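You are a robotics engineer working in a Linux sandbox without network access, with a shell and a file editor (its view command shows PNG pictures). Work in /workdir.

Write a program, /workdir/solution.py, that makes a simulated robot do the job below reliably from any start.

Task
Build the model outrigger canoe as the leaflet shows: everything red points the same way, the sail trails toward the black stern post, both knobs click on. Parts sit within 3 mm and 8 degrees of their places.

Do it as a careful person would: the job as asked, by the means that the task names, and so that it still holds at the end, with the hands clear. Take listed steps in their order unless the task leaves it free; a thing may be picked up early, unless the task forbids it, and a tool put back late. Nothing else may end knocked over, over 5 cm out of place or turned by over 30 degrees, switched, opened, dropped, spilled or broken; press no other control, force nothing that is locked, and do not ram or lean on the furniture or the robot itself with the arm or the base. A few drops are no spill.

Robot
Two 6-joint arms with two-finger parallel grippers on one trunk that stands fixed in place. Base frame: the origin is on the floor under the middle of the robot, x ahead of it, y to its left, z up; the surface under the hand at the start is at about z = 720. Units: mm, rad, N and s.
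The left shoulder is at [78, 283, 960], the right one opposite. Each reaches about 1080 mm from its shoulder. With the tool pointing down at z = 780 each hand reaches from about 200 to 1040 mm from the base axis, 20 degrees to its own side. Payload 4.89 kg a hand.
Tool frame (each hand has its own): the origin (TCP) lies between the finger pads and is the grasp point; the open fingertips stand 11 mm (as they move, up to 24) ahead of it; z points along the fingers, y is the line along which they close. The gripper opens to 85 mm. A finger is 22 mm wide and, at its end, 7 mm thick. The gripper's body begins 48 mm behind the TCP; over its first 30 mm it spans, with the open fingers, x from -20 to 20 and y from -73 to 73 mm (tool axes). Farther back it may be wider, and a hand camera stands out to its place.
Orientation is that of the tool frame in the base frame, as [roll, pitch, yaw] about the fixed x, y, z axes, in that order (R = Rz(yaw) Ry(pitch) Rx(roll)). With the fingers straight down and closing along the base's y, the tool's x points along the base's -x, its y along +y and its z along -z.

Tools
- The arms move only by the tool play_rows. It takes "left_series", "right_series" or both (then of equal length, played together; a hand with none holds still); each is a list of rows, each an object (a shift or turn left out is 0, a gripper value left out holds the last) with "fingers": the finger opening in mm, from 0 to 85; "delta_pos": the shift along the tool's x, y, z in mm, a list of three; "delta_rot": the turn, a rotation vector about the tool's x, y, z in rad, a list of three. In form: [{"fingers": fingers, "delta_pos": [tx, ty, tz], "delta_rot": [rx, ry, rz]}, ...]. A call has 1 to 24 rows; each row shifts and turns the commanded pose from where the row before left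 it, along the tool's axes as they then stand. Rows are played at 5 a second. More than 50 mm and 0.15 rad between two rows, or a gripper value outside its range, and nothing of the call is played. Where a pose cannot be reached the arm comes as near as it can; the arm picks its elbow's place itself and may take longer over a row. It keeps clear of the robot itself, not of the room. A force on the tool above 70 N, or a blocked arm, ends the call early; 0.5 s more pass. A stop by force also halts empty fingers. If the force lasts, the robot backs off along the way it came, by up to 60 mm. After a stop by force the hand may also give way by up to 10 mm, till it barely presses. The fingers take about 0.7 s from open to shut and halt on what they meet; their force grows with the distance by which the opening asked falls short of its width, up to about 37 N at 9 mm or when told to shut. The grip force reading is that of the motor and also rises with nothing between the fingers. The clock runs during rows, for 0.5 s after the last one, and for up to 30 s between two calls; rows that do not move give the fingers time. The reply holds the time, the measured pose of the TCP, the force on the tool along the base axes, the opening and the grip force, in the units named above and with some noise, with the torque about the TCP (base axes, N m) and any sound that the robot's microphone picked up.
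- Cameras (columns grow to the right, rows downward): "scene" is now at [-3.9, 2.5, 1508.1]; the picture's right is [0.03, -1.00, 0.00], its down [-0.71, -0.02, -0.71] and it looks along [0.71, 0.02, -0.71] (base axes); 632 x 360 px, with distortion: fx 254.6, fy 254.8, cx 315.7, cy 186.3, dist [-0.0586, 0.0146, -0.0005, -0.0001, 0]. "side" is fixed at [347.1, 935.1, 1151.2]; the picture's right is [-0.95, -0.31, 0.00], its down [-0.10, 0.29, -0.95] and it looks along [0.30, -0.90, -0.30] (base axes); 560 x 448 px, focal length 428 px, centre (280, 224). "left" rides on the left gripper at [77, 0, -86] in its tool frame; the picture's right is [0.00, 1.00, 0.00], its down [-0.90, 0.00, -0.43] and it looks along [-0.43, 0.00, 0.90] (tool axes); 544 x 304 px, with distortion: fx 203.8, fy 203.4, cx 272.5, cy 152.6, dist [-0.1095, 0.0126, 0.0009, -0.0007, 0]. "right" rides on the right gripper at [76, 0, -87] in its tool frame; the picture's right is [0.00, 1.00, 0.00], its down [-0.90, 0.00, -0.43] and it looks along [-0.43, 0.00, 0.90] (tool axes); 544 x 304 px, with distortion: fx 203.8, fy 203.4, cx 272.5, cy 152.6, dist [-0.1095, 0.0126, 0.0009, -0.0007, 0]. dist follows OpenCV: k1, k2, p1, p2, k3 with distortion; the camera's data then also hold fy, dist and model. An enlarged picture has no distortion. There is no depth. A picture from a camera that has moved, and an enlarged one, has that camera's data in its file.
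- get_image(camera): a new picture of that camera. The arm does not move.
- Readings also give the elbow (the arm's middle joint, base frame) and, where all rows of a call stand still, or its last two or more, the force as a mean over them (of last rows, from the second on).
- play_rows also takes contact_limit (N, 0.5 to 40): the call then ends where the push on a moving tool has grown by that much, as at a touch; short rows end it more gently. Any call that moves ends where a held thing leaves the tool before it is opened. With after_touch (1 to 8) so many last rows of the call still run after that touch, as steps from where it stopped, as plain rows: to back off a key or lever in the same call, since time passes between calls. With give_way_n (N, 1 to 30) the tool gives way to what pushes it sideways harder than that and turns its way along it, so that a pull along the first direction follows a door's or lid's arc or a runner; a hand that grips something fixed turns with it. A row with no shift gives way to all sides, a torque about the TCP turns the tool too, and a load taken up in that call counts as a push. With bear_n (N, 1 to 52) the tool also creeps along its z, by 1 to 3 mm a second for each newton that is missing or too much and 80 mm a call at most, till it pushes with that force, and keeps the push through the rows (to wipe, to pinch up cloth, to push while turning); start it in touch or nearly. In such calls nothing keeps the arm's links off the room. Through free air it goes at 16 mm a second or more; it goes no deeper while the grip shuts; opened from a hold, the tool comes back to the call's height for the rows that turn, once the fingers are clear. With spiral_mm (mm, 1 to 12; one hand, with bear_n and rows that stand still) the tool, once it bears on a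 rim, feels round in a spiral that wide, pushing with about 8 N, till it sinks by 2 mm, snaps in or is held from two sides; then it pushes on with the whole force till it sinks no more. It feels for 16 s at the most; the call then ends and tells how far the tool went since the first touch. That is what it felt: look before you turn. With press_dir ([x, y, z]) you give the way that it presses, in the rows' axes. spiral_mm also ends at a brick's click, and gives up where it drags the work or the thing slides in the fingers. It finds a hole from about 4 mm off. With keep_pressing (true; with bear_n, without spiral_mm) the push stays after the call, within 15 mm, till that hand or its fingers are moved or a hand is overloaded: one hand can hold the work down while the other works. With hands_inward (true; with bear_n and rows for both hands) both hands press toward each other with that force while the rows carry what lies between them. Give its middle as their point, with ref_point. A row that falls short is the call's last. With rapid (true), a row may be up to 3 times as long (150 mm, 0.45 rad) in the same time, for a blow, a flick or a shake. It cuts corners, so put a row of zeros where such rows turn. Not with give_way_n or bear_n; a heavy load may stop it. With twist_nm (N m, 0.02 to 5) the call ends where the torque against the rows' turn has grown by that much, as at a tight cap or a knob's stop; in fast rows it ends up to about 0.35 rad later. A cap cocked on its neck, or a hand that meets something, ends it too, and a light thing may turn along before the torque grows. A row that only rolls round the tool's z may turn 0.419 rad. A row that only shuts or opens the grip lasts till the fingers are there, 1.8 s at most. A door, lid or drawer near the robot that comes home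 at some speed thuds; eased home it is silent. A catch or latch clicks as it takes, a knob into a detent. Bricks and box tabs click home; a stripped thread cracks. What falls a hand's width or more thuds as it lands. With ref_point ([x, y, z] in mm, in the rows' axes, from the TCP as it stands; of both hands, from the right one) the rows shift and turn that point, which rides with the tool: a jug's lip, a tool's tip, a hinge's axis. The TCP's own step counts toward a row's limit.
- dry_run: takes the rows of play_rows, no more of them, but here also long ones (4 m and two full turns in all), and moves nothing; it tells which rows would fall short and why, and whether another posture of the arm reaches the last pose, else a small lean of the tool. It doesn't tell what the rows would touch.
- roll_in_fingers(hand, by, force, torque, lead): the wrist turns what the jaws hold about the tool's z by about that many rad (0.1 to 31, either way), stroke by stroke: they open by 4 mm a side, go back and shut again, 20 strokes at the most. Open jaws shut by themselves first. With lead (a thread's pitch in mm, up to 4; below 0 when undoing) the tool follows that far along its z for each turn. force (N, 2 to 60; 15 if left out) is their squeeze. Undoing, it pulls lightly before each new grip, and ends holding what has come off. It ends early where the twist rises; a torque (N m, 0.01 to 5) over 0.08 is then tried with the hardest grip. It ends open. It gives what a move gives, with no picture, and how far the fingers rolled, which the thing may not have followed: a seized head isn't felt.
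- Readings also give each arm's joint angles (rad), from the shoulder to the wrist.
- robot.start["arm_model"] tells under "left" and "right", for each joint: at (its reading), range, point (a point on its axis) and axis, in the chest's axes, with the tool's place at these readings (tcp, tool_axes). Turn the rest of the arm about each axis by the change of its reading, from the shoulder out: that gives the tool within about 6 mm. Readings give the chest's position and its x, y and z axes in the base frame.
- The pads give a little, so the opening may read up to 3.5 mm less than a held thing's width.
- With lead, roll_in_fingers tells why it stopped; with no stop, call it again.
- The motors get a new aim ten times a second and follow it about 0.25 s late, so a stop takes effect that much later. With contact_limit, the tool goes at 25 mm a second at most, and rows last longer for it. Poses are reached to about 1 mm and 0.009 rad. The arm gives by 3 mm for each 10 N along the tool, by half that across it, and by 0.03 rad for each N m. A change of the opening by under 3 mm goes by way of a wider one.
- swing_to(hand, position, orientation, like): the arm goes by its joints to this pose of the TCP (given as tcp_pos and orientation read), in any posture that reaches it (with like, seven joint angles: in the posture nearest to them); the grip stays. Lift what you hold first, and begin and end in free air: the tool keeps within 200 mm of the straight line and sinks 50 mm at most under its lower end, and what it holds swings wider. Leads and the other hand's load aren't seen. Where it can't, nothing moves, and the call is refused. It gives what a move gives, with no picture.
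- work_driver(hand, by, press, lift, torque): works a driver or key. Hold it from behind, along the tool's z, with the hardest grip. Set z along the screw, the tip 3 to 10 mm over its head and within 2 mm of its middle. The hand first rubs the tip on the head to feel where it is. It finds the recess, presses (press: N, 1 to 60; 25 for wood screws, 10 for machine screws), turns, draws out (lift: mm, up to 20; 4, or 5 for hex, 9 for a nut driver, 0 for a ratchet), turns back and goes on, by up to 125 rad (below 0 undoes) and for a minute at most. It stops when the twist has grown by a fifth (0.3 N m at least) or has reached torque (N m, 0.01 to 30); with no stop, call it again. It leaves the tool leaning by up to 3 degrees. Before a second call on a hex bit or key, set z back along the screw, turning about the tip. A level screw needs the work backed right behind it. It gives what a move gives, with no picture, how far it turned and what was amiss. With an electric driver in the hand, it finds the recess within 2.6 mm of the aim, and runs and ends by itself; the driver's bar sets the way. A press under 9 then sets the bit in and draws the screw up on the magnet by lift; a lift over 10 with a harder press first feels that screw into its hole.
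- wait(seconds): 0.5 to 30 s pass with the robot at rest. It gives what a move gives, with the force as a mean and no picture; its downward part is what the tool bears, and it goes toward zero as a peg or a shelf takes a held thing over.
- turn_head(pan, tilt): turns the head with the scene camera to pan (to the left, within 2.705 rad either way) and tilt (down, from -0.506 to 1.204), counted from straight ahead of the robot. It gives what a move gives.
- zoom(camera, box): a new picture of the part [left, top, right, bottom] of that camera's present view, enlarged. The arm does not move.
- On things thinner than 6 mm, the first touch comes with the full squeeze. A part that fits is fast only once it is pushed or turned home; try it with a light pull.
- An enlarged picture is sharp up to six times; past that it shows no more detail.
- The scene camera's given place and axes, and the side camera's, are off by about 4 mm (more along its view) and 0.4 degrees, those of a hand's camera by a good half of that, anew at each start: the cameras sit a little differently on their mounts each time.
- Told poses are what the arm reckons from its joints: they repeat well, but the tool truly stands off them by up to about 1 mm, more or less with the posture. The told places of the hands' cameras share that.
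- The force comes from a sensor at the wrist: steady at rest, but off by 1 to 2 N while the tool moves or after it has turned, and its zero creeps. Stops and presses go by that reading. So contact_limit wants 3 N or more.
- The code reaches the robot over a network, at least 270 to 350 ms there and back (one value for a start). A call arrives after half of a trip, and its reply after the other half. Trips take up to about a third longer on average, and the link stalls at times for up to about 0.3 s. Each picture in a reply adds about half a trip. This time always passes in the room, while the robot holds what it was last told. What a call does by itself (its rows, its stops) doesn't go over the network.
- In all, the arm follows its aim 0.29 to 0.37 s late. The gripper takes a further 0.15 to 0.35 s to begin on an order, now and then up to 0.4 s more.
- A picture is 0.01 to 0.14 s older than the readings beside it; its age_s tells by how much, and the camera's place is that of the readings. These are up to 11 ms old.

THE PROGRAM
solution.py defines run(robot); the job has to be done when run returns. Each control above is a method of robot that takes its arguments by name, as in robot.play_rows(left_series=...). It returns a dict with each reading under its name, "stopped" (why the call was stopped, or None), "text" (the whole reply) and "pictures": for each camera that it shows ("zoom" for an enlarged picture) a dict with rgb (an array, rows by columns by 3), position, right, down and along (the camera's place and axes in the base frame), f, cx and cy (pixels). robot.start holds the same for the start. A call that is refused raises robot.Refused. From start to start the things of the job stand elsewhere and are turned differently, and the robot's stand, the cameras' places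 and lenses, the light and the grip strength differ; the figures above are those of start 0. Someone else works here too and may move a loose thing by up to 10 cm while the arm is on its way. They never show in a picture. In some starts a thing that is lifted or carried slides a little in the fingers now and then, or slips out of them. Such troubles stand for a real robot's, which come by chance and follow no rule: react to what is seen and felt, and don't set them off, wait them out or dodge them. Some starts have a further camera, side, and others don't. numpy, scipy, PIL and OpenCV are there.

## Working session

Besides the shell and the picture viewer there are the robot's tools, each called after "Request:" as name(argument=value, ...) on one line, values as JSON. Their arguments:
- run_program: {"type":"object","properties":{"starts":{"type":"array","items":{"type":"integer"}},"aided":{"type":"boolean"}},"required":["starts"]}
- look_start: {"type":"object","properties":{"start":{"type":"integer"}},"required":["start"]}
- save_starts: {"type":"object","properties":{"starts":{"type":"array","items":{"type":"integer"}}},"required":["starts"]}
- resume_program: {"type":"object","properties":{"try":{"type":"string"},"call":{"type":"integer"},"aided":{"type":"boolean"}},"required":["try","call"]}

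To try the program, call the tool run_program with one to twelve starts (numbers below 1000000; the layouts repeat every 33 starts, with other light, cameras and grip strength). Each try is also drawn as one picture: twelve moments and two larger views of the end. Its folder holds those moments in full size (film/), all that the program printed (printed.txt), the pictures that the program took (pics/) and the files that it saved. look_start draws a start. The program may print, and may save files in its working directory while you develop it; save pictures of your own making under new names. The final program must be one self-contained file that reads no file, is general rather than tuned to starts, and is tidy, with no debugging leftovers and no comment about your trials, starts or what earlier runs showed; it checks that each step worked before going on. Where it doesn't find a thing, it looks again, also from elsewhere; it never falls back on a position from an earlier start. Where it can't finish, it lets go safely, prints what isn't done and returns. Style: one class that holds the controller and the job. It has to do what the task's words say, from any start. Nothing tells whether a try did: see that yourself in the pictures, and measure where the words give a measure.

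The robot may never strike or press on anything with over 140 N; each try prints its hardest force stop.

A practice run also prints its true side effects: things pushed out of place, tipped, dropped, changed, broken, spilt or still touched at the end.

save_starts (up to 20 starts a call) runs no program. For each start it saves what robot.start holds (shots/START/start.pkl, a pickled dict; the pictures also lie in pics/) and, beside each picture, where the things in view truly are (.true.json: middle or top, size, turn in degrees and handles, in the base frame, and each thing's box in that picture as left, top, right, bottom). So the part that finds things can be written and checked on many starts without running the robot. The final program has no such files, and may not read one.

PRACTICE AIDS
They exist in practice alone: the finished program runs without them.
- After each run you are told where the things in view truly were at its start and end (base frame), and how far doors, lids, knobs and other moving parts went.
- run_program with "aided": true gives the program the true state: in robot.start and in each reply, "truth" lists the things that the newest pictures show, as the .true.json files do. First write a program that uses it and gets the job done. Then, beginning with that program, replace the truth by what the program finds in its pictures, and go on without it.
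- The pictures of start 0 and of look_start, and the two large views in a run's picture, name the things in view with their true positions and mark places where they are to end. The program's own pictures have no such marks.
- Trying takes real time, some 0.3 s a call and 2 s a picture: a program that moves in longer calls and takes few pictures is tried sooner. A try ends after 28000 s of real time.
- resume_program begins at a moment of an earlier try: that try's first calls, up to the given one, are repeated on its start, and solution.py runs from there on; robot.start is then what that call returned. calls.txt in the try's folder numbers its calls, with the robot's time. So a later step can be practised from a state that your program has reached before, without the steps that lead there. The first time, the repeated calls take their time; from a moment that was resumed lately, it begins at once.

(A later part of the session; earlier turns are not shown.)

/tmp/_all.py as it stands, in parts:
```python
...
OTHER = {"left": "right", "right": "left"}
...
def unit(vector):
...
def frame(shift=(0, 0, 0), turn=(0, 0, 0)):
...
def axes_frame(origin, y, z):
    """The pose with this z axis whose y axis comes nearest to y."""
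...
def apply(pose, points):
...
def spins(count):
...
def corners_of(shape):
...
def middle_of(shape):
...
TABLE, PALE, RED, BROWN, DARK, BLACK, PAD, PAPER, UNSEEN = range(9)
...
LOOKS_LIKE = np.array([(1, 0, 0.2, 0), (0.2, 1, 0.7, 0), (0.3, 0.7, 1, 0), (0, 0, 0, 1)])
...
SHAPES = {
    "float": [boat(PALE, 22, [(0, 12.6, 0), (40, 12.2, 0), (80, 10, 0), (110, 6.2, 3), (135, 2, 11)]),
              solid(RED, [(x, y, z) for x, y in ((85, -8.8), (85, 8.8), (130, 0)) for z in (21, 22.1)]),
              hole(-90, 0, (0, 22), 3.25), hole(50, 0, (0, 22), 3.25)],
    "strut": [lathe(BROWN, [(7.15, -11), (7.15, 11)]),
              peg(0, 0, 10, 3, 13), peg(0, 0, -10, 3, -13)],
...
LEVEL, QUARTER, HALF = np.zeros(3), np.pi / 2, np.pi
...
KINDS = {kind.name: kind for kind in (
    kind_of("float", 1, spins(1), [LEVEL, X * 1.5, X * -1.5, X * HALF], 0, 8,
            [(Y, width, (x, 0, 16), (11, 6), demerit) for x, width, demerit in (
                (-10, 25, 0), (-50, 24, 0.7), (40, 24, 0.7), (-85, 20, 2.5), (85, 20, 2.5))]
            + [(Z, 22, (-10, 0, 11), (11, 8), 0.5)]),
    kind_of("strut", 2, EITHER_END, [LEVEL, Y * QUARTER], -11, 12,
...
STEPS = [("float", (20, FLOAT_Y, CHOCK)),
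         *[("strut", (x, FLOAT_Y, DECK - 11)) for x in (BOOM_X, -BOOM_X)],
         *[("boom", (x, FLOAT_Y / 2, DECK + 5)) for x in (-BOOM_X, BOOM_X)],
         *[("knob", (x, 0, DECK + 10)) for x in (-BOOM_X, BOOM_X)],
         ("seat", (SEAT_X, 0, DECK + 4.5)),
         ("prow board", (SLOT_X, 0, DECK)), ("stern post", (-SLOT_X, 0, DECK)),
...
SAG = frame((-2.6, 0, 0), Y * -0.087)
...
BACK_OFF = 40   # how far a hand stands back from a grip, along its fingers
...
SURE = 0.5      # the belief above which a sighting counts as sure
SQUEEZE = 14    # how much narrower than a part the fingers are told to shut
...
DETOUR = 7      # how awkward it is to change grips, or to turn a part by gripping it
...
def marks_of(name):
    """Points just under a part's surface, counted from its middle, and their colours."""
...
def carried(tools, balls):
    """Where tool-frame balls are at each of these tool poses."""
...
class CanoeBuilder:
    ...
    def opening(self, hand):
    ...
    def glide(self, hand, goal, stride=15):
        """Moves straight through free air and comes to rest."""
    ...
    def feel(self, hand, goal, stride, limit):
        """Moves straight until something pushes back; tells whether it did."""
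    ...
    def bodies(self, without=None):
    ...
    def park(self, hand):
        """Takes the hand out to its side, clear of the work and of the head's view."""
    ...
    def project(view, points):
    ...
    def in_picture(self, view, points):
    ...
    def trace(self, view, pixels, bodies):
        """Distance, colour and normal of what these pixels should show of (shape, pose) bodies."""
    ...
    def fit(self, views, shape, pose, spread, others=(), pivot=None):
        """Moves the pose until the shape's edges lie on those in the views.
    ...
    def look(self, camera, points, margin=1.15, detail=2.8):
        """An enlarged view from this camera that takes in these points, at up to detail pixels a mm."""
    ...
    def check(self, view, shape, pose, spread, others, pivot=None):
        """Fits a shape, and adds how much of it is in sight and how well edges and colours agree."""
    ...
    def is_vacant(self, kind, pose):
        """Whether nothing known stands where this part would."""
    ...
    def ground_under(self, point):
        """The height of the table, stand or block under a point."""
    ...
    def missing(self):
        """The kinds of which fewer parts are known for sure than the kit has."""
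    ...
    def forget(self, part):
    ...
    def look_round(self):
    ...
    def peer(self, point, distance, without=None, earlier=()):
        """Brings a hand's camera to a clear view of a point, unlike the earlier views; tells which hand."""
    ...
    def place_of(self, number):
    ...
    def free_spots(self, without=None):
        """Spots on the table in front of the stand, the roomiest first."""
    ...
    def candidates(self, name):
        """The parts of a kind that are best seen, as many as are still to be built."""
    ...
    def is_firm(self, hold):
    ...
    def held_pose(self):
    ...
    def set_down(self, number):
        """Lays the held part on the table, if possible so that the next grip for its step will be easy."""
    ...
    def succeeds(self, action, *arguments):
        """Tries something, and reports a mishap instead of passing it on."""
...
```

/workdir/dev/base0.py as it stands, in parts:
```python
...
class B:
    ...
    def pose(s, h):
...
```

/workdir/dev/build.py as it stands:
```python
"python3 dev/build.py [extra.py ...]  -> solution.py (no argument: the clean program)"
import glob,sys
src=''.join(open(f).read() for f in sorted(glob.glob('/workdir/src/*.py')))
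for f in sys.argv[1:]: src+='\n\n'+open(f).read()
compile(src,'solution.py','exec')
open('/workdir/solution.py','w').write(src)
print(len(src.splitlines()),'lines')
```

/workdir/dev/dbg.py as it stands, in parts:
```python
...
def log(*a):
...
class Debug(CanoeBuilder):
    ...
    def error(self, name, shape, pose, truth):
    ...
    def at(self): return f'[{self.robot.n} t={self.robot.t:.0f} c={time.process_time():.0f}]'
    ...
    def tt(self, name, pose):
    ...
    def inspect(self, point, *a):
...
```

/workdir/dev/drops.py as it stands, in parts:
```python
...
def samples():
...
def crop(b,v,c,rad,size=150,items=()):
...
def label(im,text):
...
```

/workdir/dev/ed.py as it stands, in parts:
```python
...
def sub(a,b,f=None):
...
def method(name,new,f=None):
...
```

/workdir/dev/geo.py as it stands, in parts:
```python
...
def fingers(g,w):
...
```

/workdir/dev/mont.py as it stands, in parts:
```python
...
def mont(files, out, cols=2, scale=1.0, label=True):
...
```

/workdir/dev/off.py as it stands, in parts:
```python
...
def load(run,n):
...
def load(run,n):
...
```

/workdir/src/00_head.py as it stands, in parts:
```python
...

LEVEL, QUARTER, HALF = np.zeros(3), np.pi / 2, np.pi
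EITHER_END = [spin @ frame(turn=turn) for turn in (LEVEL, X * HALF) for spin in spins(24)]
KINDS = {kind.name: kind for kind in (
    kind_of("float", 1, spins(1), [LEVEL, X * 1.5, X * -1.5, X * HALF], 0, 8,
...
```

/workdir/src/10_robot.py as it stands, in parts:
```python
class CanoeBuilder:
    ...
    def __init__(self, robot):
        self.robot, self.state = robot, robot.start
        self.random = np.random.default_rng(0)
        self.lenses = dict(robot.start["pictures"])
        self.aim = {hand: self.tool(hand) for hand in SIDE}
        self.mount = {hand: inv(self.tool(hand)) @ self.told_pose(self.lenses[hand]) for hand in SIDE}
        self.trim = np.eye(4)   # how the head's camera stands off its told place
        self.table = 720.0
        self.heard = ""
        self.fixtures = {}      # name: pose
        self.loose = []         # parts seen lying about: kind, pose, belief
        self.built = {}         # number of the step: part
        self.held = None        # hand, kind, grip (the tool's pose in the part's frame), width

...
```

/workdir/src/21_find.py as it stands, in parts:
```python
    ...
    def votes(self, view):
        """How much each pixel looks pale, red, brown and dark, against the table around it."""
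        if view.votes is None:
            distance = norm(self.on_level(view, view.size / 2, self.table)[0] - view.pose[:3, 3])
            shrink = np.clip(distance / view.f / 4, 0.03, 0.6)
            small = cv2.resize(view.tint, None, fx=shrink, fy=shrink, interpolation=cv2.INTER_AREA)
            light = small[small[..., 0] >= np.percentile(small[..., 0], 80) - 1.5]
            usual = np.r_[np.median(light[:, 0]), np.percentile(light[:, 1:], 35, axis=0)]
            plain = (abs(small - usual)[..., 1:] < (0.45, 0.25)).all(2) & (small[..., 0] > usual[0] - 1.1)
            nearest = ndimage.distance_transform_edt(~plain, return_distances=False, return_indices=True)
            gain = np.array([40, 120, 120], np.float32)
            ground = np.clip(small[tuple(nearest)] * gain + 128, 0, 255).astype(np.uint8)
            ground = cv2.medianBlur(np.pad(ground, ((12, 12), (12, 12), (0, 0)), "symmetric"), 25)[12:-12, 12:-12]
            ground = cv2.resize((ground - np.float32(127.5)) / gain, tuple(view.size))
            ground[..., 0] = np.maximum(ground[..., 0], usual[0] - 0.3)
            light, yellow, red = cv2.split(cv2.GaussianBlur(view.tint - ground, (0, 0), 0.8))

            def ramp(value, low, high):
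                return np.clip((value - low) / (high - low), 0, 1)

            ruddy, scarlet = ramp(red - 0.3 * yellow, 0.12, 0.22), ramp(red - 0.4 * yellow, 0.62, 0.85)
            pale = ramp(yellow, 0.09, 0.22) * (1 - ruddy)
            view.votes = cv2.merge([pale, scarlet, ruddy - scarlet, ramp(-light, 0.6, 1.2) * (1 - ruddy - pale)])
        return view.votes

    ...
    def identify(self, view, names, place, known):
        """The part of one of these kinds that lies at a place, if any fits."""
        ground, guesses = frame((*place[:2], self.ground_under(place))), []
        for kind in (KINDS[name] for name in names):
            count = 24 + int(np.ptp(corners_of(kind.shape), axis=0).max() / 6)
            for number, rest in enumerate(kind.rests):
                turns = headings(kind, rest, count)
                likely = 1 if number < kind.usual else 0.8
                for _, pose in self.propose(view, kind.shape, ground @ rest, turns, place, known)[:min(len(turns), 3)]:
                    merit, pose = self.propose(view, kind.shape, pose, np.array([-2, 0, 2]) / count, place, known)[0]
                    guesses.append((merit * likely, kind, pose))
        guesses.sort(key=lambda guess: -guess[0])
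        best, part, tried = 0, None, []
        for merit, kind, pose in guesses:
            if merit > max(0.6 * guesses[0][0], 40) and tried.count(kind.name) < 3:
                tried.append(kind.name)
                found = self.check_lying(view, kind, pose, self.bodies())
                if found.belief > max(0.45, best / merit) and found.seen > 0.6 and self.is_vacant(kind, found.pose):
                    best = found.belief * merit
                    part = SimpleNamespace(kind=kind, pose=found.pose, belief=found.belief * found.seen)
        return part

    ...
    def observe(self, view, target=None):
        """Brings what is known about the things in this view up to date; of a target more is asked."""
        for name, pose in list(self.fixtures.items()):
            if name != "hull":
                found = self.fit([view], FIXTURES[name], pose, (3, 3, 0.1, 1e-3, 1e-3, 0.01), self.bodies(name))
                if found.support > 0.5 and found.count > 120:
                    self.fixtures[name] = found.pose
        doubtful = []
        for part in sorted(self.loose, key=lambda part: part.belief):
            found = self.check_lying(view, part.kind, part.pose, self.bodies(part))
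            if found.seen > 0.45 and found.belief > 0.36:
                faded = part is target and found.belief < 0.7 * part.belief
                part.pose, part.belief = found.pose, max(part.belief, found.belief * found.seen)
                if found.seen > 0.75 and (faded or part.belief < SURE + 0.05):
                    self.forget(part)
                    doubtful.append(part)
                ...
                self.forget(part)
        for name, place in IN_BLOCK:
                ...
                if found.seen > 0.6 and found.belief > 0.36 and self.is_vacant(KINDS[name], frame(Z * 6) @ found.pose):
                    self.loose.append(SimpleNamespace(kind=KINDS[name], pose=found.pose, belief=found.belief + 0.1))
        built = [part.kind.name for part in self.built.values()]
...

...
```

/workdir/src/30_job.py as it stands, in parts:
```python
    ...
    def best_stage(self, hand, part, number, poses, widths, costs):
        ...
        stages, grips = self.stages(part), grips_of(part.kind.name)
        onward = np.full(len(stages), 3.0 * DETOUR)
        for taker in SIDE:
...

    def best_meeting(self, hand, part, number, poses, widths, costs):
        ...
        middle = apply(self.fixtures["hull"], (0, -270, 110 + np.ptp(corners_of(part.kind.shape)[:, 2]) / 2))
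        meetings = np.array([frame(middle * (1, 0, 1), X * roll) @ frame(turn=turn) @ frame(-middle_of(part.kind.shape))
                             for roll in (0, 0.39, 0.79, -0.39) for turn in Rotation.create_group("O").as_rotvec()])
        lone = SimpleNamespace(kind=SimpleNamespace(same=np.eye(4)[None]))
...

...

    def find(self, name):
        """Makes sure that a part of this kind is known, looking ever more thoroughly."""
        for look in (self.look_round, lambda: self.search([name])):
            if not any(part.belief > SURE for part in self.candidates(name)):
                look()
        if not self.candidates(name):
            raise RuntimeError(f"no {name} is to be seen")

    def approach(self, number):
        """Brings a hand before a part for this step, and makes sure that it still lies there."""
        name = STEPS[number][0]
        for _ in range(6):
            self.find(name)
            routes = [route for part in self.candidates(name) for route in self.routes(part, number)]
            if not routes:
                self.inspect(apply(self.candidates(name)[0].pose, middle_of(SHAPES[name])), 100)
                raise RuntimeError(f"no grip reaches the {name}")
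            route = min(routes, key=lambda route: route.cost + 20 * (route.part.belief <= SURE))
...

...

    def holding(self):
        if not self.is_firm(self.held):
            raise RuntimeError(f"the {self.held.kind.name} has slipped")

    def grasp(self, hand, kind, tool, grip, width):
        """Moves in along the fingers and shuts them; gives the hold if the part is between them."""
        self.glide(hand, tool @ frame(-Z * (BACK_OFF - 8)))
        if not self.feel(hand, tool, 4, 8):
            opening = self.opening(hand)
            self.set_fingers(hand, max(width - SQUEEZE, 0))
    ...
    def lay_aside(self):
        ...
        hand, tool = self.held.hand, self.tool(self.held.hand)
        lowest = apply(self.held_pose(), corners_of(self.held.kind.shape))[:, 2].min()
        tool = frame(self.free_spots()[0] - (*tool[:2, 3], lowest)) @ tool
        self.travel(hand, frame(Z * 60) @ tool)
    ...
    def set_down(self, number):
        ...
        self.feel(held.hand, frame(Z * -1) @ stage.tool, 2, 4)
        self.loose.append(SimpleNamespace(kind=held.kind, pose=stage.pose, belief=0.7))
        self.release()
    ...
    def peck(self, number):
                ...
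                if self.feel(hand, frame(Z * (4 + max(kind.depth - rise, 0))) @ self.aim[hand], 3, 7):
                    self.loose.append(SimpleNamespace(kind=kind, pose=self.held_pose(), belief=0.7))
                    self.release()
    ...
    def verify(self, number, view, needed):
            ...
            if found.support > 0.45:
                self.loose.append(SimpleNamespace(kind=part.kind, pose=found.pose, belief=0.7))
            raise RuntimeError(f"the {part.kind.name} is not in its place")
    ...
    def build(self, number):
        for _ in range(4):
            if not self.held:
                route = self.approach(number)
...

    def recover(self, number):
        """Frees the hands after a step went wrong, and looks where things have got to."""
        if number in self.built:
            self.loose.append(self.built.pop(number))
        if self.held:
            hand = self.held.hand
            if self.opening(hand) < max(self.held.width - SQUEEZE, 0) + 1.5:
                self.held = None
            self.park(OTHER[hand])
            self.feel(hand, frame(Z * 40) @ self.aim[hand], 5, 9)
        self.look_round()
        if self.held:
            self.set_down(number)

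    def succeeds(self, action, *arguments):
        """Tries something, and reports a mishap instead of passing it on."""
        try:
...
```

```bash
cd /workdir && cat > /tmp/e.py <<'EOF'
exec(open('dev/ed.py').read())
sub('''            nearest = ndimage.distance_transform_edt(~plain,''','''            plain = cv2.morphologyEx(plain.astype(np.uint8), cv2.MORPH_OPEN, np.ones((11, 11))) > 0
            nearest = ndimage.distance_transform_edt(~plain,''')
EOF
python3 /tmp/e.py; export OMP_NUM_THREADS=1; (python3 dev/exam.py 0 0 16 19 24 63 38 43 28 30 32 9 29 > /tmp/a0 & python3 dev/exam.py 1 0 16 19 24 63 38 43 28 30 32 9 29 > /tmp/a1; wait); cat /tmp/a0 /tmp/a1; ls dev; cat dev/ov.py dev/conf.py | head -60
```

```text
0 float err 1.0 tilt 87/87 b0.83 s0.80 m0.81 seen 2.7 | best guess 3 wrong b0.59 2+6s
19 boom err 1.6 tilt 82/98 b0.74 s0.73 m0.52 seen 2.8 | best guess 3 wrong b0.51 1+3s
63 sail err 1.5 tilt 73/73 b0.72 s0.71 m0.50 seen 2.9 | best guess 11 wrong b0.23 1+4s
43 stern err 22.2 tilt 89/80 b0.48 s0.44 m0.27 seen 1.7 | best guess 4 wrong b0.48 2+2s
30 knob err 1.3 tilt 7/90 b0.59 s0.58 m0.99 seen 3.0 | best guess 0 wrong b0.00 2+1s
9 strut err 29.4 tilt 97/90 b0.18 s0.16 m0.71 seen 2.8 | best guess 17 wrong b0.21 2+2s
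16 boom err 0.5 tilt 29/29 b0.86 s0.84 m0.52 seen 2.9 | best guess 2 wrong b0.38 1+2s
24 boom err 0.9 tilt 24/25 b0.75 s0.73 m0.65 seen 3.0 | best guess 5 wrong b0.43 1+3s
38 seat err 120.2 tilt 19/90 b0.61 s0.57 m0.23 seen 1.3 | best guess 67 wrong b0.61 1+2s
28 knob err 0.2 tilt 1/0 b0.57 s0.56 m0.85 seen 2.4 | best guess 5 wrong b0.44 2+2s
32 knob err 1.9 tilt 6/87 b0.52 s0.47 m0.96 seen 3.0 | best guess 1 wrong b0.26 2+3s
29 knob err 34.5 tilt 6/0 b0.31 s0.28 m0.67 seen 2.1 | best guess 22 wrong b0.31 2+2s
base0.py
build.py
clue.py
conf.py
cover.py
cover2.py
cover3.py
dbg.py
drops.py
ed.py
exam.py
geo.py
held.py
kin0.py
lay.py
lg.sh
mont.py
off.py
ov.py
plan_test.py
rect.py
replay.py
res.sh
rests.py
sails.py
sails2.py
see.py
t_drop.py
t_fine.py
t_job.py
t_res.py
t_survey.py
tune.py
tx.py
why.py
"overview beliefs on saved first views"
exec(open('/workdir/dev/off.py').read())
class R:
    Refused=KeyError
    def __init__(s,b): s.b=b
    def turn_head(s,**k): return s.b.state
    def get_image(s,**k): return {'pictures':{'scene':s.b.lenses['scene']}}
runs=[os.path.basename(r) for p in sys.argv[1:] for r in sorted(glob.glob('/workdir/runs/'+p)) if os.path.isdir(r+'/v')]
for run in runs:
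    n=views(run)[0]; b,v,d=load(run,n); b.robot=R(b); b.park=lambda h:None; b.look=lambda *a:v
    out=[]; b.trace_fixture=lambda n,F: out.append(n[0]+'%.2f'%(F[0].support if F else 0)); t=time.time()
    try: b.overview()
    except RuntimeError as e: out.append(str(e))
    N={'hull':'canoe hull','block':'parts block','rack':'plug rack','leaflet':'leaflet'}
    err={k:[int(norm((apply(p,middle_of(FIXTURES[k]))-t_['centre'])[:2])) for t_ in d['truth0'] if t_['name']==N[k]] for k,p in b.fixtures.items()}
    print(run,' '.join(out),err,'%.1fs'%(time.time()-t),flush=True)
"beliefs of the target parts in the approach views, against their true error"
exec(open('/workdir/dev/off.py').read())
for run in sys.argv[1:]:
    out=[]
    for n in views(run):
        d=pickle.load(open(f'/workdir/runs/{run}/v/{n:03d}.pkl','rb'))
        if d['stack'][-1]!='approach': continue
        b,v,d=load(run,n); tip=apply(b.tool(d['camera']),Z*60)
        p=min(b.loose,key=lambda p:norm(apply(p.pose,part_balls(p.kind.name)[:,:3])-tip,axis=1).min())
        f=b.check_lying(v,p.kind,p.pose,b.bodies(p))
        try: e=norm((at_truth(p.kind,f.pose,d)-f.pose)[:2,3])
        except Exception: e=-1
        out.append('%s %d/%d/%.1f'%(p.kind.name[:3],100*f.belief,100*f.seen,e))
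    print(run,' '.join(out),flush=True)
```

```bash
cd /workdir && cat > /tmp/k.py <<'EOF'
__name__='x'
exec(open('/workdir/dev/drops.py').read())
S=samples(); ims=[]
for i,s in enumerate(S):
    if s.name!='knob' and i not in (38,43): continue
    V=[load(s.run,n)[1] for n in s.ns]; b=load(s.run,s.ns[0])[0]
    for v in V: ims.append(label(crop(b,v,s.centre,25 if s.name=='knob' else 70,130),'%d t%d %.1fpx/mm'%(i,s.truth['tilt'],v.f/norm(s.centre-v.pose[:3,3]))))
mont(ims,'/tmp/m.png',9)
EOF
python3 /tmp/k.py
```

```text
(no output)
```

View /tmp/m.png

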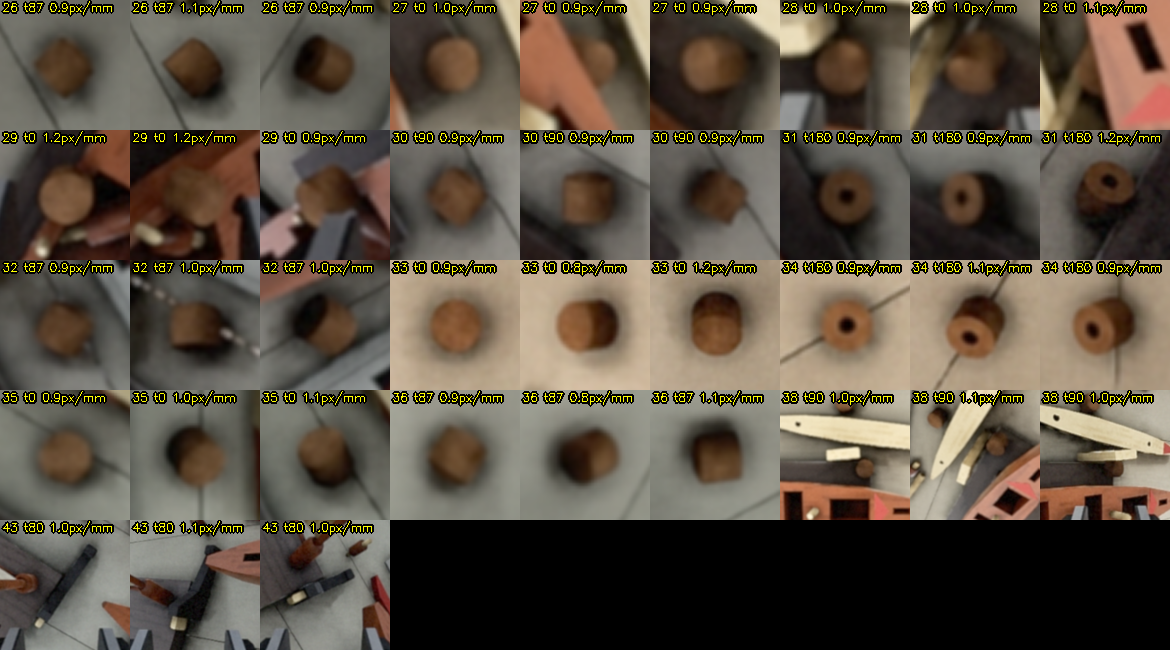

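```bash
cd /workdir && cat > src/22_examine.py <<'EOF'

    def colour_clues(self, view):
        """At every other pixel: how far off the known things are, and what speaks for each colour."""
        rows, columns = np.mgrid[:view.size[1]:2, :view.size[0]:2]
        depth, colour, _ = (found.reshape(*rows.shape, -1) for found in self.trace(
            view, np.c_[columns.ravel(), rows.ravel()].astype(float), self.bodies() + view.blinds))
        light, votes = view.tint[::2, ::2, 0], self.votes(view)[::2, ::2]
        darker = cv2.morphologyEx(cv2.medianBlur(light, 5), cv2.MORPH_BLACKHAT, np.ones((25, 25)))
        signs = 2 * np.dstack([votes @ LOOKS_LIKE, np.clip(3 * darker - 0.7, 0, 1) * votes[..., 3]]) - 1
        expected = (colour == np.arange(PALE, PAD)) | (colour == PAD) | (colour == PAPER)
        return view, depth[..., 0], np.where(expected, np.minimum(signs, 0), signs)

    def colour_merit(self, clues, points, colours):
        """How far the clues bear out that there is something of these colours at these points."""
        merit = -1.0 * (points[..., 2] < self.table)
        for view, depth, signs in clues:
            pixels = np.clip(self.project(view, points) + 1, 0, view.size - 1).astype(int) // 2
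            row, column = pixels[..., 1], pixels[..., 0]
            shown = norm(points - view.pose[:3, 3], axis=-1) < depth[row, column] + 2
            shown &= self.in_picture(view, points)
            merit += np.where(shown, signs[row, column, colours - 1], -0.2) / len(clues)
        return merit

    def guess_poses(self, clues, kind, rest, spots):
        """Unlike poses, lying or leaning near one of its rests, in which a part best suits the clues."""
        (marks, colours), random = marks_of(kind.name), self.random
        turns = Rotation.from_rotvec(Z * random.uniform(-HALF, HALF, (3000, 1))).as_matrix() @ rest[:3, :3]
        shifts = random.choice(spots, 3000) - np.einsum("nij,nj->ni", turns, random.choice(marks, 3000))
        for play, keep, brood in ((0, 60, 1), (8, 30, 40), (6, 20, 60), (4, 16, 80), (2.5, 16, 80), (1.5, 16, 80)):
            steps = play * random.normal(size=(len(turns), brood, 6)) * np.linspace(0, 1, brood)[:, None]
            swings = Rotation.from_rotvec(steps[..., 3:].reshape(-1, 3) / (20 + norm(marks, axis=1).max()))
            turns = swings.as_matrix() @ np.repeat(turns, brood, 0)
            shifts = (shifts[:, None] + steps[..., :3]).reshape(-1, 3)
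            merit = self.colour_merit(clues, marks @ turns.transpose(0, 2, 1) + shifts[:, None], colours)
            merit = (merit.mean(1) + 0.2 * turns[:, 2] @ rest[2, :3]).reshape(-1, brood)
            best = (merit.argmax(1) + brood * np.arange(len(merit)))[np.argsort(-merit.max(1))[:keep]]
            turns, shifts = turns[best], shifts[best]
        points = marks @ turns.transpose(0, 2, 1) + shifts[:, None]
        repeated = np.tril(norm(points - points[:, None], axis=3).max(2) < 4, -1).any(1)
        return [axes_frame(shift, *turn.T[1:]) @ frame(-middle_of(kind.shape))
                for turn, shift in zip(turns[~repeated], shifts[~repeated])][:6]

    def settle(self, kind, pose):
        """The pose in which a part lies flat on its support, if it nearly does."""
        middle = apply(pose, middle_of(kind.shape))
        ground = (*middle[:2], self.ground_under(middle))
        flat = [axes_frame(ground, (pose @ inv(rest @ same))[:3, 1], Z) @ rest @ same
                for rest, same in product(kind.rests, kind.same)]
        moves = [norm(apply(other - pose, corners_of(kind.shape)), axis=1).max() for other in flat]
        return flat[np.argmin(moves)] if min(moves) < 3.5 else pose

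    def recognise(self, views, kind, point, radius, guesses):
        """The pose near a point in which several views best show a part, and how well they do."""
        clues, (marks, colours) = [self.colour_clues(view) for view in views], marks_of(kind.name)
        spots = self.random.uniform((-1, -1, 0), 1, (60000, 3)) * (radius, radius, 90) + (*point[:2], self.table)
        chance = np.exp(9 * self.colour_merit(clues, spots, np.bincount(colours).argmax()))
        spots, others, results = self.random.choice(spots, 3000, p=chance / chance.sum()), self.bodies(), []
        for pose in sum((self.guess_poses(clues, kind, rest, spots) for rest in kind.rests), guesses):
            for play in (3, 1.5):
                spread = [play] * 3 + [play / min(40, norm(marks, axis=1).max())] * 3
                pose = self.fit(views, kind.shape, pose, spread, others).pose
            checks = [self.check(view, kind.shape, pose, (1, 1, 0.1, 1e-3, 1e-3, 1e-3), others) for view in views]
            edges = sum(found.belief * found.seen for found in checks) / sum(found.seen + 0.3 for found in checks)
            colour = self.colour_merit(clues, apply(pose, marks + middle_of(kind.shape)), colours).mean()
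            results.append((edges + 0.25 * colour, pose))
        self.trace_recognise(kind, results)
        return max(results, key=lambda result: result[0])

    def examine(self, kind, point, radius, part=None):
        """Looks at a place from three sides for a part of this kind, which may lie in any way."""
        views, ring = [], [point + radius * spin[:3, 0] for spin in spins(12)]
        ring += list(apply(part.pose, corners_of(kind.shape))) if part else []
        for _ in range(3):
            views.append(self.look(self.peer(point, 110 + radius, part, views), ring, 1.0))
        trusted = [other for name in KINDS for other in self.candidates(name) if other.belief > SURE]
        doubtful = [other for other in self.loose if not any(other is sure for sure in (*trusted, part))]
        self.loose = [other for other in trusted if other is not part]
        merit, pose = self.recognise(views, kind, point, radius, [part.pose] if part else [])
        if merit > 0.42:
            self.loose.append(SimpleNamespace(kind=kind, pose=self.settle(kind, pose), belief=0.6, checked=bool(part)))
        self.loose += [other for other in doubtful if self.is_vacant(other.kind, frame(Z * 3) @ other.pose)]
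EOF
cat > dev/exam.py <<'EOF'
__name__='x'
exec(open('/workdir/dev/drops.py').read())
S=samples(); half=int(sys.argv[1]); out=[]
for i in (list(map(int,sys.argv[2:])) or range(len(S)))[half::2]:
    s=S[i]; V=[load(s.run,n)[1] for n in s.ns]; b=load(s.run,s.ns[0])[0]; kind=KINDS[s.name]; sh=kind.shape; t0=time.time()
    b.loose=[p for n in KINDS for p in b.candidates(n) if p.belief>SURE and not (p.kind is kind and norm(apply(p.pose,middle_of(p.kind.shape))-s.centre)<60)]
    err=lambda P: norm(apply(P,middle_of(sh))-s.centre); R=[]
    b.trace_recognise=lambda k,r: R.extend(r)
    m,P=b.recognise(V,kind,s.point,130,[]); Q=b.settle(kind,P)
    print('%d %s e%.1f%s t%d/%d m%.2f w%.2f %.0fs'%(i,s.name[:3],err(Q),'' if Q is P else 'F',np.degrees(np.arccos(np.clip(Q[2,2],-1,1))),s.truth['tilt'],m,max([r[0] for r in R if err(r[1])>8],default=0),time.time()-t0),end=' | ',flush=True)
EOF
export OMP_NUM_THREADS=1; (python3 dev/exam.py 0 > /tmp/a0 & python3 dev/exam.py 1 > /tmp/a1; wait); cat /tmp/a0 /tmp/a1
```

```text
0 flo e0.8 t87/87 m0.81 w0.55 10s | 2 flo e0.6F t180/180 m0.68 w0.62 7s | 4 flo e1.2 t88/87 m0.65 w0.55 6s | 6 str e1.2 t92/87 m0.56 w0.00 2s | 8 str e0.8F t90/90 m0.74 w0.00 2s | 10 str e0.8F t90/90 m0.70 w0.00 2s | 12 str e1.5F t90/90 m0.67 w0.00 3s | 14 str e0.8F t90/90 m0.72 w0.41 3s | 16 boo e0.5 t29/29 m0.84 w0.46 4s | 18 boo e2.0F t90/90 m0.76 w0.00 3s | 20 boo e1.3F t0/180 m0.78 w0.47 3s | 22 boo e2.0F t90/90 m0.78 w0.00 2s | 24 boo e0.8 t24/25 m0.77 w0.47 5s | 26 kno e1.0F t90/87 m0.77 w0.00 3s | 28 kno e0.9 t9/0 m0.55 w0.44 4s | 30 kno e1.1F t0/90 m0.73 w0.36 4s | 32 kno e1.6 t13/87 m0.61 w0.39 5s | 34 kno e1.2F t0/180 m0.85 w0.00 4s | 36 kno e1.0F t90/87 m0.75 w0.00 4s | 38 sea e106.8 t121/90 m0.38 w0.38 4s | 40 sea e0.9 t15/164 m0.86 w0.00 4s | 42 sea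 e1.3F t0/0 m0.80 w0.64 3s | 44 ste e1.5F t90/90 m0.51 w0.23 4s | 46 ste e0.8 t83/84 m0.47 w0.21 3s | 48 ste e1.2F t90/89 m0.69 w0.33 3s | 50 pro e1.6 t95/94 m0.76 w0.42 6s | 52 pro e1.1F t90/89 m0.75 w0.32 5s | 54 mas e0.6F t90/90 m0.89 w0.00 1s | 56 mas e0.8 t98/81 m0.92 w0.00 1s | 58 mas e1.7F t90/90 m0.88 w0.00 2s | 60 sai e0.8 t84/84 m0.73 w0.30 5s | 62 sai e0.6 t91/91 m0.74 w0.42 4s | 1 flo e0.8F t0/0 m0.83 w0.63 10s | 3 flo e1.7F t0/0 m0.90 w0.62 9s | 5 flo e1.0 t1/0 m0.83 w0.50 8s | 7 str e0.8F t90/90 m0.65 w0.00 2s | 9 str e20.7 t12/90 m0.30 w0.30 4s | 11 str e29.5F t90/68 m0.69 w0.69 2s | 13 str e2.1F t90/90 m0.71 w0.00 2s | 15 boo e0.6F t0/0 m0.79 w0.44 3s | 17 boo e0.5F t0/0 m0.76 w0.00 2s | 19 boo e9.6 t98/98 m0.48 w0.48 4s | 21 boo e2.5 t82/180 m0.54 w0.44 3s | 23 boo e0.3 t7/172 m0.74 w0.00 4s | 25 boo e1.0F t0/0 m0.79 w0.00 3s | 27 kno e1.6F t0/0 m0.80 w0.00 5s | 29 kno e32.8 t83/0 m0.37 w0.37 5s | 31 kno e1.2F t180/180 m0.72 w0.00 5s | 33 kno e0.9F t0/0 m0.93 w0.00 4s | 35 kno e1.1F t0/0 m0.81 w0.00 4s | 37 sea e1.0F t0/0 m0.82 w0.44 4s | 39 sea e1.1F t0/0 m0.83 w0.53 4s | 41 sea e1.1F t0/0 m0.88 w0.56 4s | 43 ste e22.2 t89/80 m0.35 w0.35 4s | 45 ste e1.7F t90/89 m0.65 w0.33 4s | 47 ste e2.0F t90/89 m0.69 w0.26 4s | 49 pro e0.7F t90/89 m0.84 w0.26 5s | 51 pro e1.4F t90/89 m0.75 w0.40 6s | 53 pro e0.6F t90/89 m0.82 w0.39 5s | 55 mas e0.5F t90/90 m0.91 w0.00 1s | 57 mas e0.4 t89/90 m0.89 w0.00 1s | 59 mas e1.1F t90/90 m0.85 w0.00 1s | 61 sai e1.7 t90/90 m0.79 w0.36 4s | 63 sai e8.9 t80/73 m0.44 w0.44 5s | 
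```

```bash
cd /workdir && cat > /tmp/e.py <<'EOF'
exec(open('dev/ed.py').read())
method('recognise','''
    def recognise(self, views, kind, point, radius, guesses):
        """The pose near a point in which several views best show a part, and how well they do.

        Every edge that is found speaks for a pose, and every one that is not speaks against it.
        """
        clues, (marks, colours) = [self.colour_clues(view) for view in views], marks_of(kind.name)
        spots = self.random.uniform((-1, -1, 0), 1, (60000, 3)) * (radius, radius, 90) + (*point[:2], self.table)
        chance = np.exp(9 * self.colour_merit(clues, spots, np.bincount(colours).argmax()))
        spots, others = self.random.choice(spots, 3000, p=chance / chance.sum()), self.bodies()
        poses = sum((self.guess_poses(clues, kind, rest, spots) for rest in kind.rests), guesses)
        spread = np.repeat((1, 1 / min(40, norm(marks, axis=1).max())), 3)
        for _ in range(2):
            fitted, figures = [], []
            for pose in poses:
                for play in (3, 1.5):
                    pose = self.fit(views, kind.shape, pose, play * spread, others).pose
                checks = [self.check(view, kind.shape, pose, (1, 1, 0.1, 1e-3, 1e-3, 1e-3), others) for view in views]
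                fitted.append(pose)
                figures.append((sum((found.belief - 0.35) * found.count for found in checks),
                                sum(found.count for found in checks) + 1,
                                self.colour_merit(clues, apply(pose, marks + middle_of(kind.shape)), colours).mean()))
            break
        edges, counts, colour = np.transpose(figures)
        merits = 0.35 + edges / counts.max() + 0.2 * colour
        self.trace_recognise(kind, list(zip(merits, fitted)))
        return merits.max(), fitted[merits.argmax()]
''')
EOF
python3 /tmp/e.py; export OMP_NUM_THREADS=1; I="0 2 4 6 9 16 18 19 20 21 22 26 27 28 29 30 31 32 33 34 35 36 38 42 43 44 46 60 63"; (python3 dev/exam.py 0 $I > /tmp/a0 & python3 dev/exam.py 1 $I > /tmp/a1; wait); cat /tmp/a0 /tmp/a1
```

```text
0 flo e0.8 t87/87 m0.85 w0.63 8s | 4 flo e0.9 t86/87 m0.75 w0.64 6s | 9 str e20.7 t12/90 m0.37 w0.37 3s | 18 boo e2.0F t90/90 m0.91 w0.00 3s | 20 boo e1.3F t0/180 m0.92 w0.52 4s | 22 boo e2.0F t90/90 m0.90 w0.00 3s | 27 kno e1.6F t0/0 m0.78 w0.00 5s | 29 kno e33.2 t17/0 m0.43 w0.43 5s | 31 kno e1.2F t180/180 m0.82 w0.00 4s | 33 kno e0.9F t0/0 m0.88 w0.00 4s | 35 kno e1.1F t0/0 m0.78 w0.00 4s | 38 sea e122.7 t21/90 m0.54 w0.54 3s | 43 ste e22.2 t89/80 m0.44 w0.44 3s | 46 ste e0.8 t83/84 m0.55 w0.25 2s | 63 sai e8.9 t80/73 m0.48 w0.48 4s | 2 flo e3.6F t180/180 m0.79 w0.72 9s | 6 str e1.2 t92/87 m0.63 w0.00 3s | 16 boo e0.5 t29/29 m1.00 w0.54 4s | 19 boo e9.6 t98/98 m0.54 w0.54 4s | 21 boo e2.5 t82/180 m0.66 w0.50 3s | 26 kno e1.0F t90/87 m0.79 w0.00 3s | 28 kno e0.9 t9/0 m0.55 w0.48 3s | 30 kno e1.1F t0/90 m0.72 w0.40 4s | 32 kno e1.6 t13/87 m0.59 w0.46 4s | 34 kno e1.2F t180/180 m0.98 w0.00 4s | 36 kno e1.4F t90/87 m0.75 w0.00 3s | 42 sea e1.3F t0/0 m0.92 w0.71 3s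 | 44 ste e1.5F t90/90 m0.59 w0.29 4s | 60 sai e0.8 t84/84 m0.80 w0.34 4s | 
```

```bash
cd /workdir && cat > /tmp/e.py <<'EOF'
exec(open('dev/ed.py').read())
method('recognise','''
    def best_pose(self, views, clues, kind, guesses):
        """Fits a part from each guess. Edges that are found speak for a pose, the others against it."""
        (marks, colours), others, poses, figures = marks_of(kind.name), self.bodies(), [], []
        spread = np.repeat((1, 1 / min(40, norm(marks, axis=1).max())), 3)
        for pose in guesses:
            for play in (3.5, 1.5):
                pose = self.fit(views, kind.shape, pose, play * spread, others).pose
            checks = [self.check(view, kind.shape, pose, (1, 1, 0.1, 1e-3, 1e-3, 1e-3), others) for view in views]
            poses.append(pose)
            figures.append((sum((found.belief - 0.35) * found.count for found in checks),
                            sum(found.count for found in checks) + 1,
                            self.colour_merit(clues, apply(pose, marks + middle_of(kind.shape)), colours).mean()))
        edges, counts, colour = np.transpose(figures)
        merits = edges / counts.max() + 0.3 * colour
        self.trace_recognise(kind, list(zip(merits, poses)))
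        return merits.max(), poses[merits.argmax()]

    def recognise(self, views, kind, point, radius, guesses):
        """How well, and in what pose near a point, several views show a part."""
        clues, (marks, colours) = [self.colour_clues(view) for view in views], marks_of(kind.name)
        spots = self.random.uniform((-1, -1, 0), 1, (60000, 3)) * (radius, radius, 90) + (*point[:2], self.table)
        chance = np.exp(9 * self.colour_merit(clues, spots, np.bincount(colours).argmax()))
        spots = self.random.choice(spots, 3000, p=chance / chance.sum())
        guesses = sum((self.guess_poses(clues, kind, rest, spots) for rest in kind.rests), guesses)
        middle = frame(middle_of(kind.shape))
        rivals = self.best_pose(views, clues, kind, guesses)[1] @ middle @ SQUARE_TURNS
        merits = self.colour_merit(clues, carried(rivals, marks), colours).mean(1)
        return self.best_pose(views, clues, kind, rivals[merits > merits[0] - 0.2] @ inv(middle))
''')
sub('''KINDS = {kind.name''','''SQUARE_TURNS = np.array([frame(turn=turn) @ spin for spin in spins(4) for turn in (
    LEVEL, X * HALF, X * QUARTER, X * -QUARTER, Y * QUARTER, Y * -QUARTER)])
KINDS = {kind.name''')
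sub('''X * roll) @ frame(turn=turn) @ frame(-middle_of(part.kind.shape))''','''X * roll) @ turn @ frame(-middle_of(part.kind.shape))''')
sub('''for turn in Rotation.create_group("O").as_rotvec()])''','''for turn in SQUARE_TURNS])''')
EOF
python3 /tmp/e.py; export OMP_NUM_THREADS=1; I="0 2 4 6 9 16 18 19 20 21 22 26 27 28 29 30 31 32 33 34 35 36 38 42 43 44 46 60 63"; (python3 dev/exam.py 0 $I > /tmp/a0 & python3 dev/exam.py 1 $I > /tmp/a1; wait); cat /tmp/a0 /tmp/a1
```

```text
0 flo e0.8 t87/87 m0.60 w0.36 9s | 4 flo e0.9 t86/87 m0.44 w0.34 9s | 9 str e19.8 t164/90 m0.06 w0.07 6s | 18 boo e2.0F t90/90 m0.63 w0.00 5s | 20 boo e1.3 t178/180 m0.67 w0.23 4s | 22 boo e2.0F t90/90 m0.64 w0.00 4s | 27 kno e1.6F t0/0 m0.54 w0.00 6s | 29 kno e32.9 t94/0 m0.13 w0.13 6s | 31 kno e1.4F t180/180 m0.57 w0.00 7s | 33 kno e0.9F t0/0 m0.63 w0.00 6s | 35 kno e1.2F t0/0 m0.53 w0.00 6s | 38 sea e123.0 t22/90 m0.32 w0.32 5s | 43 ste e22.4 t88/80 m0.18 w0.18 3s | 46 ste e0.8 t84/84 m0.25 w-0.08 3s | 63 sai e1.4 t73/73 m0.60 w0.15 4s | 2 flo e0.7F t180/180 m0.55 w0.35 8s | 6 str e1.3 t88/87 m0.39 w0.00 4s | 16 boo e0.5 t150/29 m0.74 w0.28 5s | 19 boo e1.7 t98/98 m0.62 w0.23 5s | 21 boo e0.3 t174/180 m0.65 w0.21 4s | 26 kno e1.0F t90/87 m0.54 w0.00 6s | 28 kno e1.3F t0/0 m0.32 w0.18 6s | 30 kno e0.9F t0/90 m0.46 w0.13 6s | 32 kno e1.1F t90/87 m0.42 w0.19 6s | 34 kno e1.2F t180/180 m0.73 w0.00 7s | 36 kno e1.4F t90/87 m0.50 w0.00 6s | 42 sea e1.1 t178/0 m0.67 w0.45 3s | 44 ste e1.5F t90/90 m0.29 w-0.03 4s | 60 sai e0.8 t84/84 m0.57 w0.08 5s | 
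```

```bash
cd /workdir && cat > /tmp/e.py <<'EOF'
exec(open('dev/ed.py').read())
sub('''        merits = self.colour_merit(clues, carried(rivals, marks), colours).mean(1)
        return self.best_pose(views, clues, kind, rivals[merits > merits[0] - 0.2] @ inv(middle))''',
'''        ups = np.concatenate([rest[2, :3] @ kind.same[:, :3, :3] for rest in kind.rests])
        merits = self.colour_merit(clues, carried(rivals, marks), colours).mean(1)
        merits += 0.3 * (rivals[:, 2, :3] @ ups.T).max(1)
        return self.best_pose(views, clues, kind, rivals[merits > merits[0] - 0.2] @ inv(middle))''')
method('examine','''
    def examine(self, kind, place, part=None):
        """Looks from three sides for a part that may lie in any way: near a place, or where it was seen."""
        points = np.array([place + 140 * spin[:3, 0] for spin in spins(12)])
        if part:
            points = apply(part.pose, corners_of(kind.shape))
            points += 20 * unit(points - place)
        radius, views = norm(points - place, axis=1).max(), []
        for _ in range(3):
            views.append(self.look(self.peer(place, 140 + 0.7 * radius, part, views), points, 1.0))
        self.forget(part)
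        trusted = [other for name in KINDS for other in self.candidates(name) if other.belief > SURE]
        doubtful, self.loose = [other for other in self.loose if id(other) not in map(id, trusted)], trusted
        merit, pose = self.recognise(views, kind, place, radius, [part.pose] if part else [])
        if merit > 0.18:
            self.loose.append(sighting(kind, self.settle(kind, pose), 0.6, plain=bool(part)))
        self.loose += [other for other in doubtful if self.is_vacant(other.kind, frame(Z * 3) @ other.pose)]
''')
sub('''LEVEL, QUARTER, HALF =''','''def sighting(kind, pose, belief=0.7, plain=False):
    """A part that is thought to lie at a pose; unless that is plain, it is examined before it is gripped."""
    return SimpleNamespace(kind=kind, pose=pose, belief=belief, plain=plain)


def centre_of(part):
    return apply(part.pose, middle_of(part.kind.shape))


LEVEL, QUARTER, HALF =''')
sub('''guesses.append((merit * likely, kind, pose))''','''guesses.append((merit * (1 if usual else 0.8), kind, pose, usual))''')
sub('''likely = 1 if number < kind.usual else 0.8''','''usual = number < kind.usual''')
sub('''for merit, kind, pose in guesses:''','''for merit, kind, pose, usual in guesses:''')
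sub('''                    part = SimpleNamespace(kind=kind, pose=found.pose, belief=found.belief * found.seen)''',
'''                    part = sighting(kind, found.pose, found.belief * found.seen, usual and kind.name not in self.upset)''')
sub('''SimpleNamespace(kind=KINDS[name], pose=found.pose, belief=found.belief + 0.1)''','''sighting(KINDS[name], found.pose, found.belief + 0.1, plain=True)''')
sub('''SimpleNamespace(kind=held.kind, pose=stage.pose, belief=0.7)''','''sighting(held.kind, stage.pose)''')
sub('''SimpleNamespace(kind=kind, pose=self.held_pose(), belief=0.7)''','''sighting(kind, self.held_pose())''')
sub('''SimpleNamespace(kind=part.kind, pose=found.pose, belief=0.7)''','''sighting(part.kind, found.pose)''')
sub('''SimpleNamespace(
            kind=kind, pose=self.place_of(number) @ (SAG if kind.name == "sail" else np.eye(4)), belief=0.7)''',
'''sighting(kind, self.place_of(number) @ (SAG if kind.name == "sail" else np.eye(4)))''')
method('find','''
    def find(self, name):
        """Makes sure of the parts of a kind, looking ever more thoroughly while one is missing."""
        kind = KINDS[name]
        suspicions = [(self.examine, kind, place) for place in self.upset.get(name, ())]
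        for look in ((self.look_round,), *suspicions, (self.search, [name]), None):
            for part in self.candidates(name):
                if not part.plain:
                    self.succeeds(self.examine, kind, centre_of(part), part)
            if not look or name not in self.missing():
                break
            self.succeeds(*look)
        if not self.candidates(name):
            raise RuntimeError(f"no {name} is to be seen")
''')
sub('''                self.inspect(apply(self.candidates(name)[0].pose, middle_of(SHAPES[name])), 100)
''','''                for part in self.candidates(name):
                    part.plain = False
''')
sub('''        self.loose = []         # parts seen lying about: kind, pose, belief
''','''        self.loose = []         # sightings of the parts that lie about
        self.trail = []         # where parts were taken hold of during the present try
        self.upset = {}         # name of a kind that had a mishap: where a part may have fallen
''')
sub('''        self.glide(hand, tool @ frame(-Z * (BACK_OFF - 8)))
''','''        self.trail.append(tool[:3, 3])
        self.glide(hand, tool @ frame(-Z * (BACK_OFF - 8)))
''')
sub('''        for _ in range(4):
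            if not self.held:''','''        self.trail = []
        for _ in range(4):
            if not self.held:''')
method('holding','''
    def holding(self):
        """Makes sure that the part still sits between the fingers."""
        held = self.held
        if self.opening(held.hand) < max(held.width - SQUEEZE, 0) + 1.5:
            self.held = None
        if not self.is_firm(held):
            raise RuntimeError(f"the {held.kind.name} has slipped")
''')
method('recover','''
    def recover(self, number):
        """Frees the hands after a step went wrong, and looks where things have got to."""
        places = (*self.trail[-1:], self.place_of(number)[:3, 3])
        if self.trail or STEPS[number][0] not in self.upset:
            self.upset[STEPS[number][0]] = [np.r_[place[:2], self.table + 25] for place in places]
        if number in self.built:
            self.loose.append(self.built.pop(number))
        if self.held:
            self.park(OTHER[self.held.hand])
            self.feel(self.held.hand, frame(Z * 40) @ self.aim[self.held.hand], 5, 9)
            self.succeeds(self.holding)
        self.look_round()
        if self.held:
            self.set_down(number)
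''')
sub('''onward = np.full(len(stages), 3.0 * DETOUR)''','''onward = np.full(len(stages), 5.0 * DETOUR)''')
sub('''        lowest = apply(self.held_pose(), corners_of(self.held.kind.shape))[:, 2].min()
        tool = frame(self.free_spots()[0] - (*tool[:2, 3], lowest)) @ tool''','''        corners = apply(self.held_pose(), corners_of(self.held.kind.shape))
        tool = frame(self.free_spots()[0] - (*corners[:, :2].mean(0), corners[:, 2].min())) @ tool''')
EOF
python3 /tmp/e.py; cat >> dev/dbg.py <<'EOF'
    def trace_recognise(self, kind, results): self.results = sorted(results, key=lambda r: -r[0])
    def examine(self, kind, place, part=None):
        self.seen_truth = []; super().examine(kind, place, part); m, P = self.results[0]
        self.robot.truth = self.seen_truth
        log(self.at(), 'EXAMINED', kind.name, 'close' if part else 'wide', np.round(place), 'merits', ['%.2f' % r[0] for r in self.results[:1] + self.results[-1:]], 'at', apply(P, middle_of(kind.shape)), 'up', P[2, :3], 'flat' if self.settle(kind, P) is not P else '',
            'err', self.error(kind.name, kind.shape, P, self.seen_truth), self.tt(kind.name, P))
    seen_truth = []
    def make_view(self, *a):
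        self.seen_truth = self.seen_truth[-200:] + list(self.robot.truth); return super().make_view(*a)
EOF
cat > dev/t_slip.py <<'EOF'
class Job(Job):
    "lets some parts fall early on their way, as real slips do"
    armed = False
    def play(self, hand, rows, **options):
        if self.armed and self.held and hand == self.held.hand and any(f.name == 'travel' for f in traceback.extract_stack()):
            self.armed = False
            k = min(int(self.dice.uniform(0.1, 0.45) * len(rows)), max(len(rows) - 5, 0))
            rows = rows + [{} for _ in range(k + 9 - len(rows))]
            rows[k]['fingers'] = min(self.held.width + 12, 85); rows[k + 4]['fingers'] = max(self.held.width - SQUEEZE, 0)
            log(self.at(), 'DROPPING', self.held.kind.name, 'row', k, 'of', len(rows))
        return super().play(hand, rows, **options)
    def pick(self, route):
        super().pick(route)
        if self.step in self.doomed: self.doomed.remove(self.step); self.armed = True
    def complete(self, n):
        self.step = n; return super().complete(n)
    def work(self):
        self.dice = np.random.default_rng(int(abs(self.tool('left')[0, 3]) * 1000) + int(self.lenses['scene']['rgb'].sum()))
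        self.doomed = list(self.dice.choice(12, DROPS, replace=False)); super().work()
DROPS = 2
EOF
grep -h -B3 -A3 "leaves\|left the\|slipped" runs/014_start{4,13,17}/log.txt | cut -c1-220 | head -50
```

```text
    sail [518.2  25.5 726.8] up [ 0.  1. -0.] b 0.73 err [-3.8 -0.5  0.8]
[339 t=705 c=50] PICK sail left cost 29.8 set_down w 18.0 tilt 3 at [518.2  25.5 726.8] b 0.73 err [-3.8 -0.5  0.8]
[342 t=712 c=50]   grasped left w 15.2 miss [-0.1,-0.3,2.3] [0.1,0.0,0.0]° F [-0.8, -0.1, 5.0]
[344 t=715 c=50] TROUBLE the sail has slipped ['build', 'pick', 'pick', 'holding']
[355] t=724 cpu=53 looked round missing []
    hull [733.8 -80.4 720.2] [ -0.    0.  -89.8] err None
    block [774.6 266.8 720.2] [-0.  -0.  75.8] err None
--
    sail [370.1  -9.8 726.8] up [ 0.  1. -0.] b 0.67 err [-4.9 -1.8  0.8]
[373 t=778 c=66] PICK sail left cost 29.7 set_down w 18.0 tilt 2 at [370.1  -9.8 726.8] b 0.67 err [-4.9 -1.8  0.8]
[376 t=785 c=66]   grasped left w 16.8 miss [-0.3,-0.1,0.0] [0.0,0.0,-0.1]° F [0.3, 0.6, 1.6]
[378 t=789 c=66] TROUBLE the sail has slipped ['build', 'pick', 'pick', 'holding']
[389] t=798 cpu=69 looked round missing []
    hull [733.9 -80.4 720.2] [ -0.    0.  -89.8] err None
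    block [774.4 266.8 720.2] [   0.    -0.  -104.2] err None
    rack [ 689.1 -595.   720.2] [  0.    0.  -89.9] err None
    leaflet [894.  -76.8 720.1] [  0.   -0.  -90.4] err None
[389 t=798 c=69] LAY_ASIDE
  [390] stopped: stopped in row 13 (left hand): the held thing left the tool; the commanded pose is now the measured one
[390 t=809 c=69] TROUBLE the left hand was stopped in row 13 (left hand): the held thing left the tool; the commanded pose is now the measured one ['recover', 'set_down', 'lay_aside', 'lay_aside', 'travel']
[390 t=809 c=69] TROUBLE the sail cannot be put in with this grip ['build', 'insert']
[401] t=816 cpu=75 looked round missing []
    hull [733.8 -80.4 720.2] [ -0.    0.  -89.8] err None
--
[123 t=278 c=43] STEP 4 boom
[126 t=285 c=44] PICK boom right cost 11.3 None w 14 tilt 10 at [809.4 -54.1 724.8] b 0.88 err [-0.6 -0.1 -0.2]
[129 t=292 c=44]   grasped right w 14.0 miss [-0.4,0.7,-0.3] [-0.1,0.0,0.1]° F [-0.0, -0.1, 0.1]
  [132] stopped: stopped in row 14 (right hand): the held thing left the tool; the commanded pose is now the measured one
[132 t=299 c=44] TROUBLE the right hand was stopped in row 14 (right hand): the held thing left the tool; the commanded pose is now the measured one ['build', 'insert', 'travel']
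[143] t=308 cpu=53 looked round missing []
    hull [735.2  19.5 720. ] [ -0.   0. -90.] err None
    block [732.9 353.6 720. ] [  0.    0.  -90.5] err None
```

```bash
cd /workdir && python3 dev/build.py dev/dbg.py dev/t_job.py && python3 -c "import solution" && python3 -m pyflakes solution.py 2>/dev/null | head
```

```text
1999 lines
```

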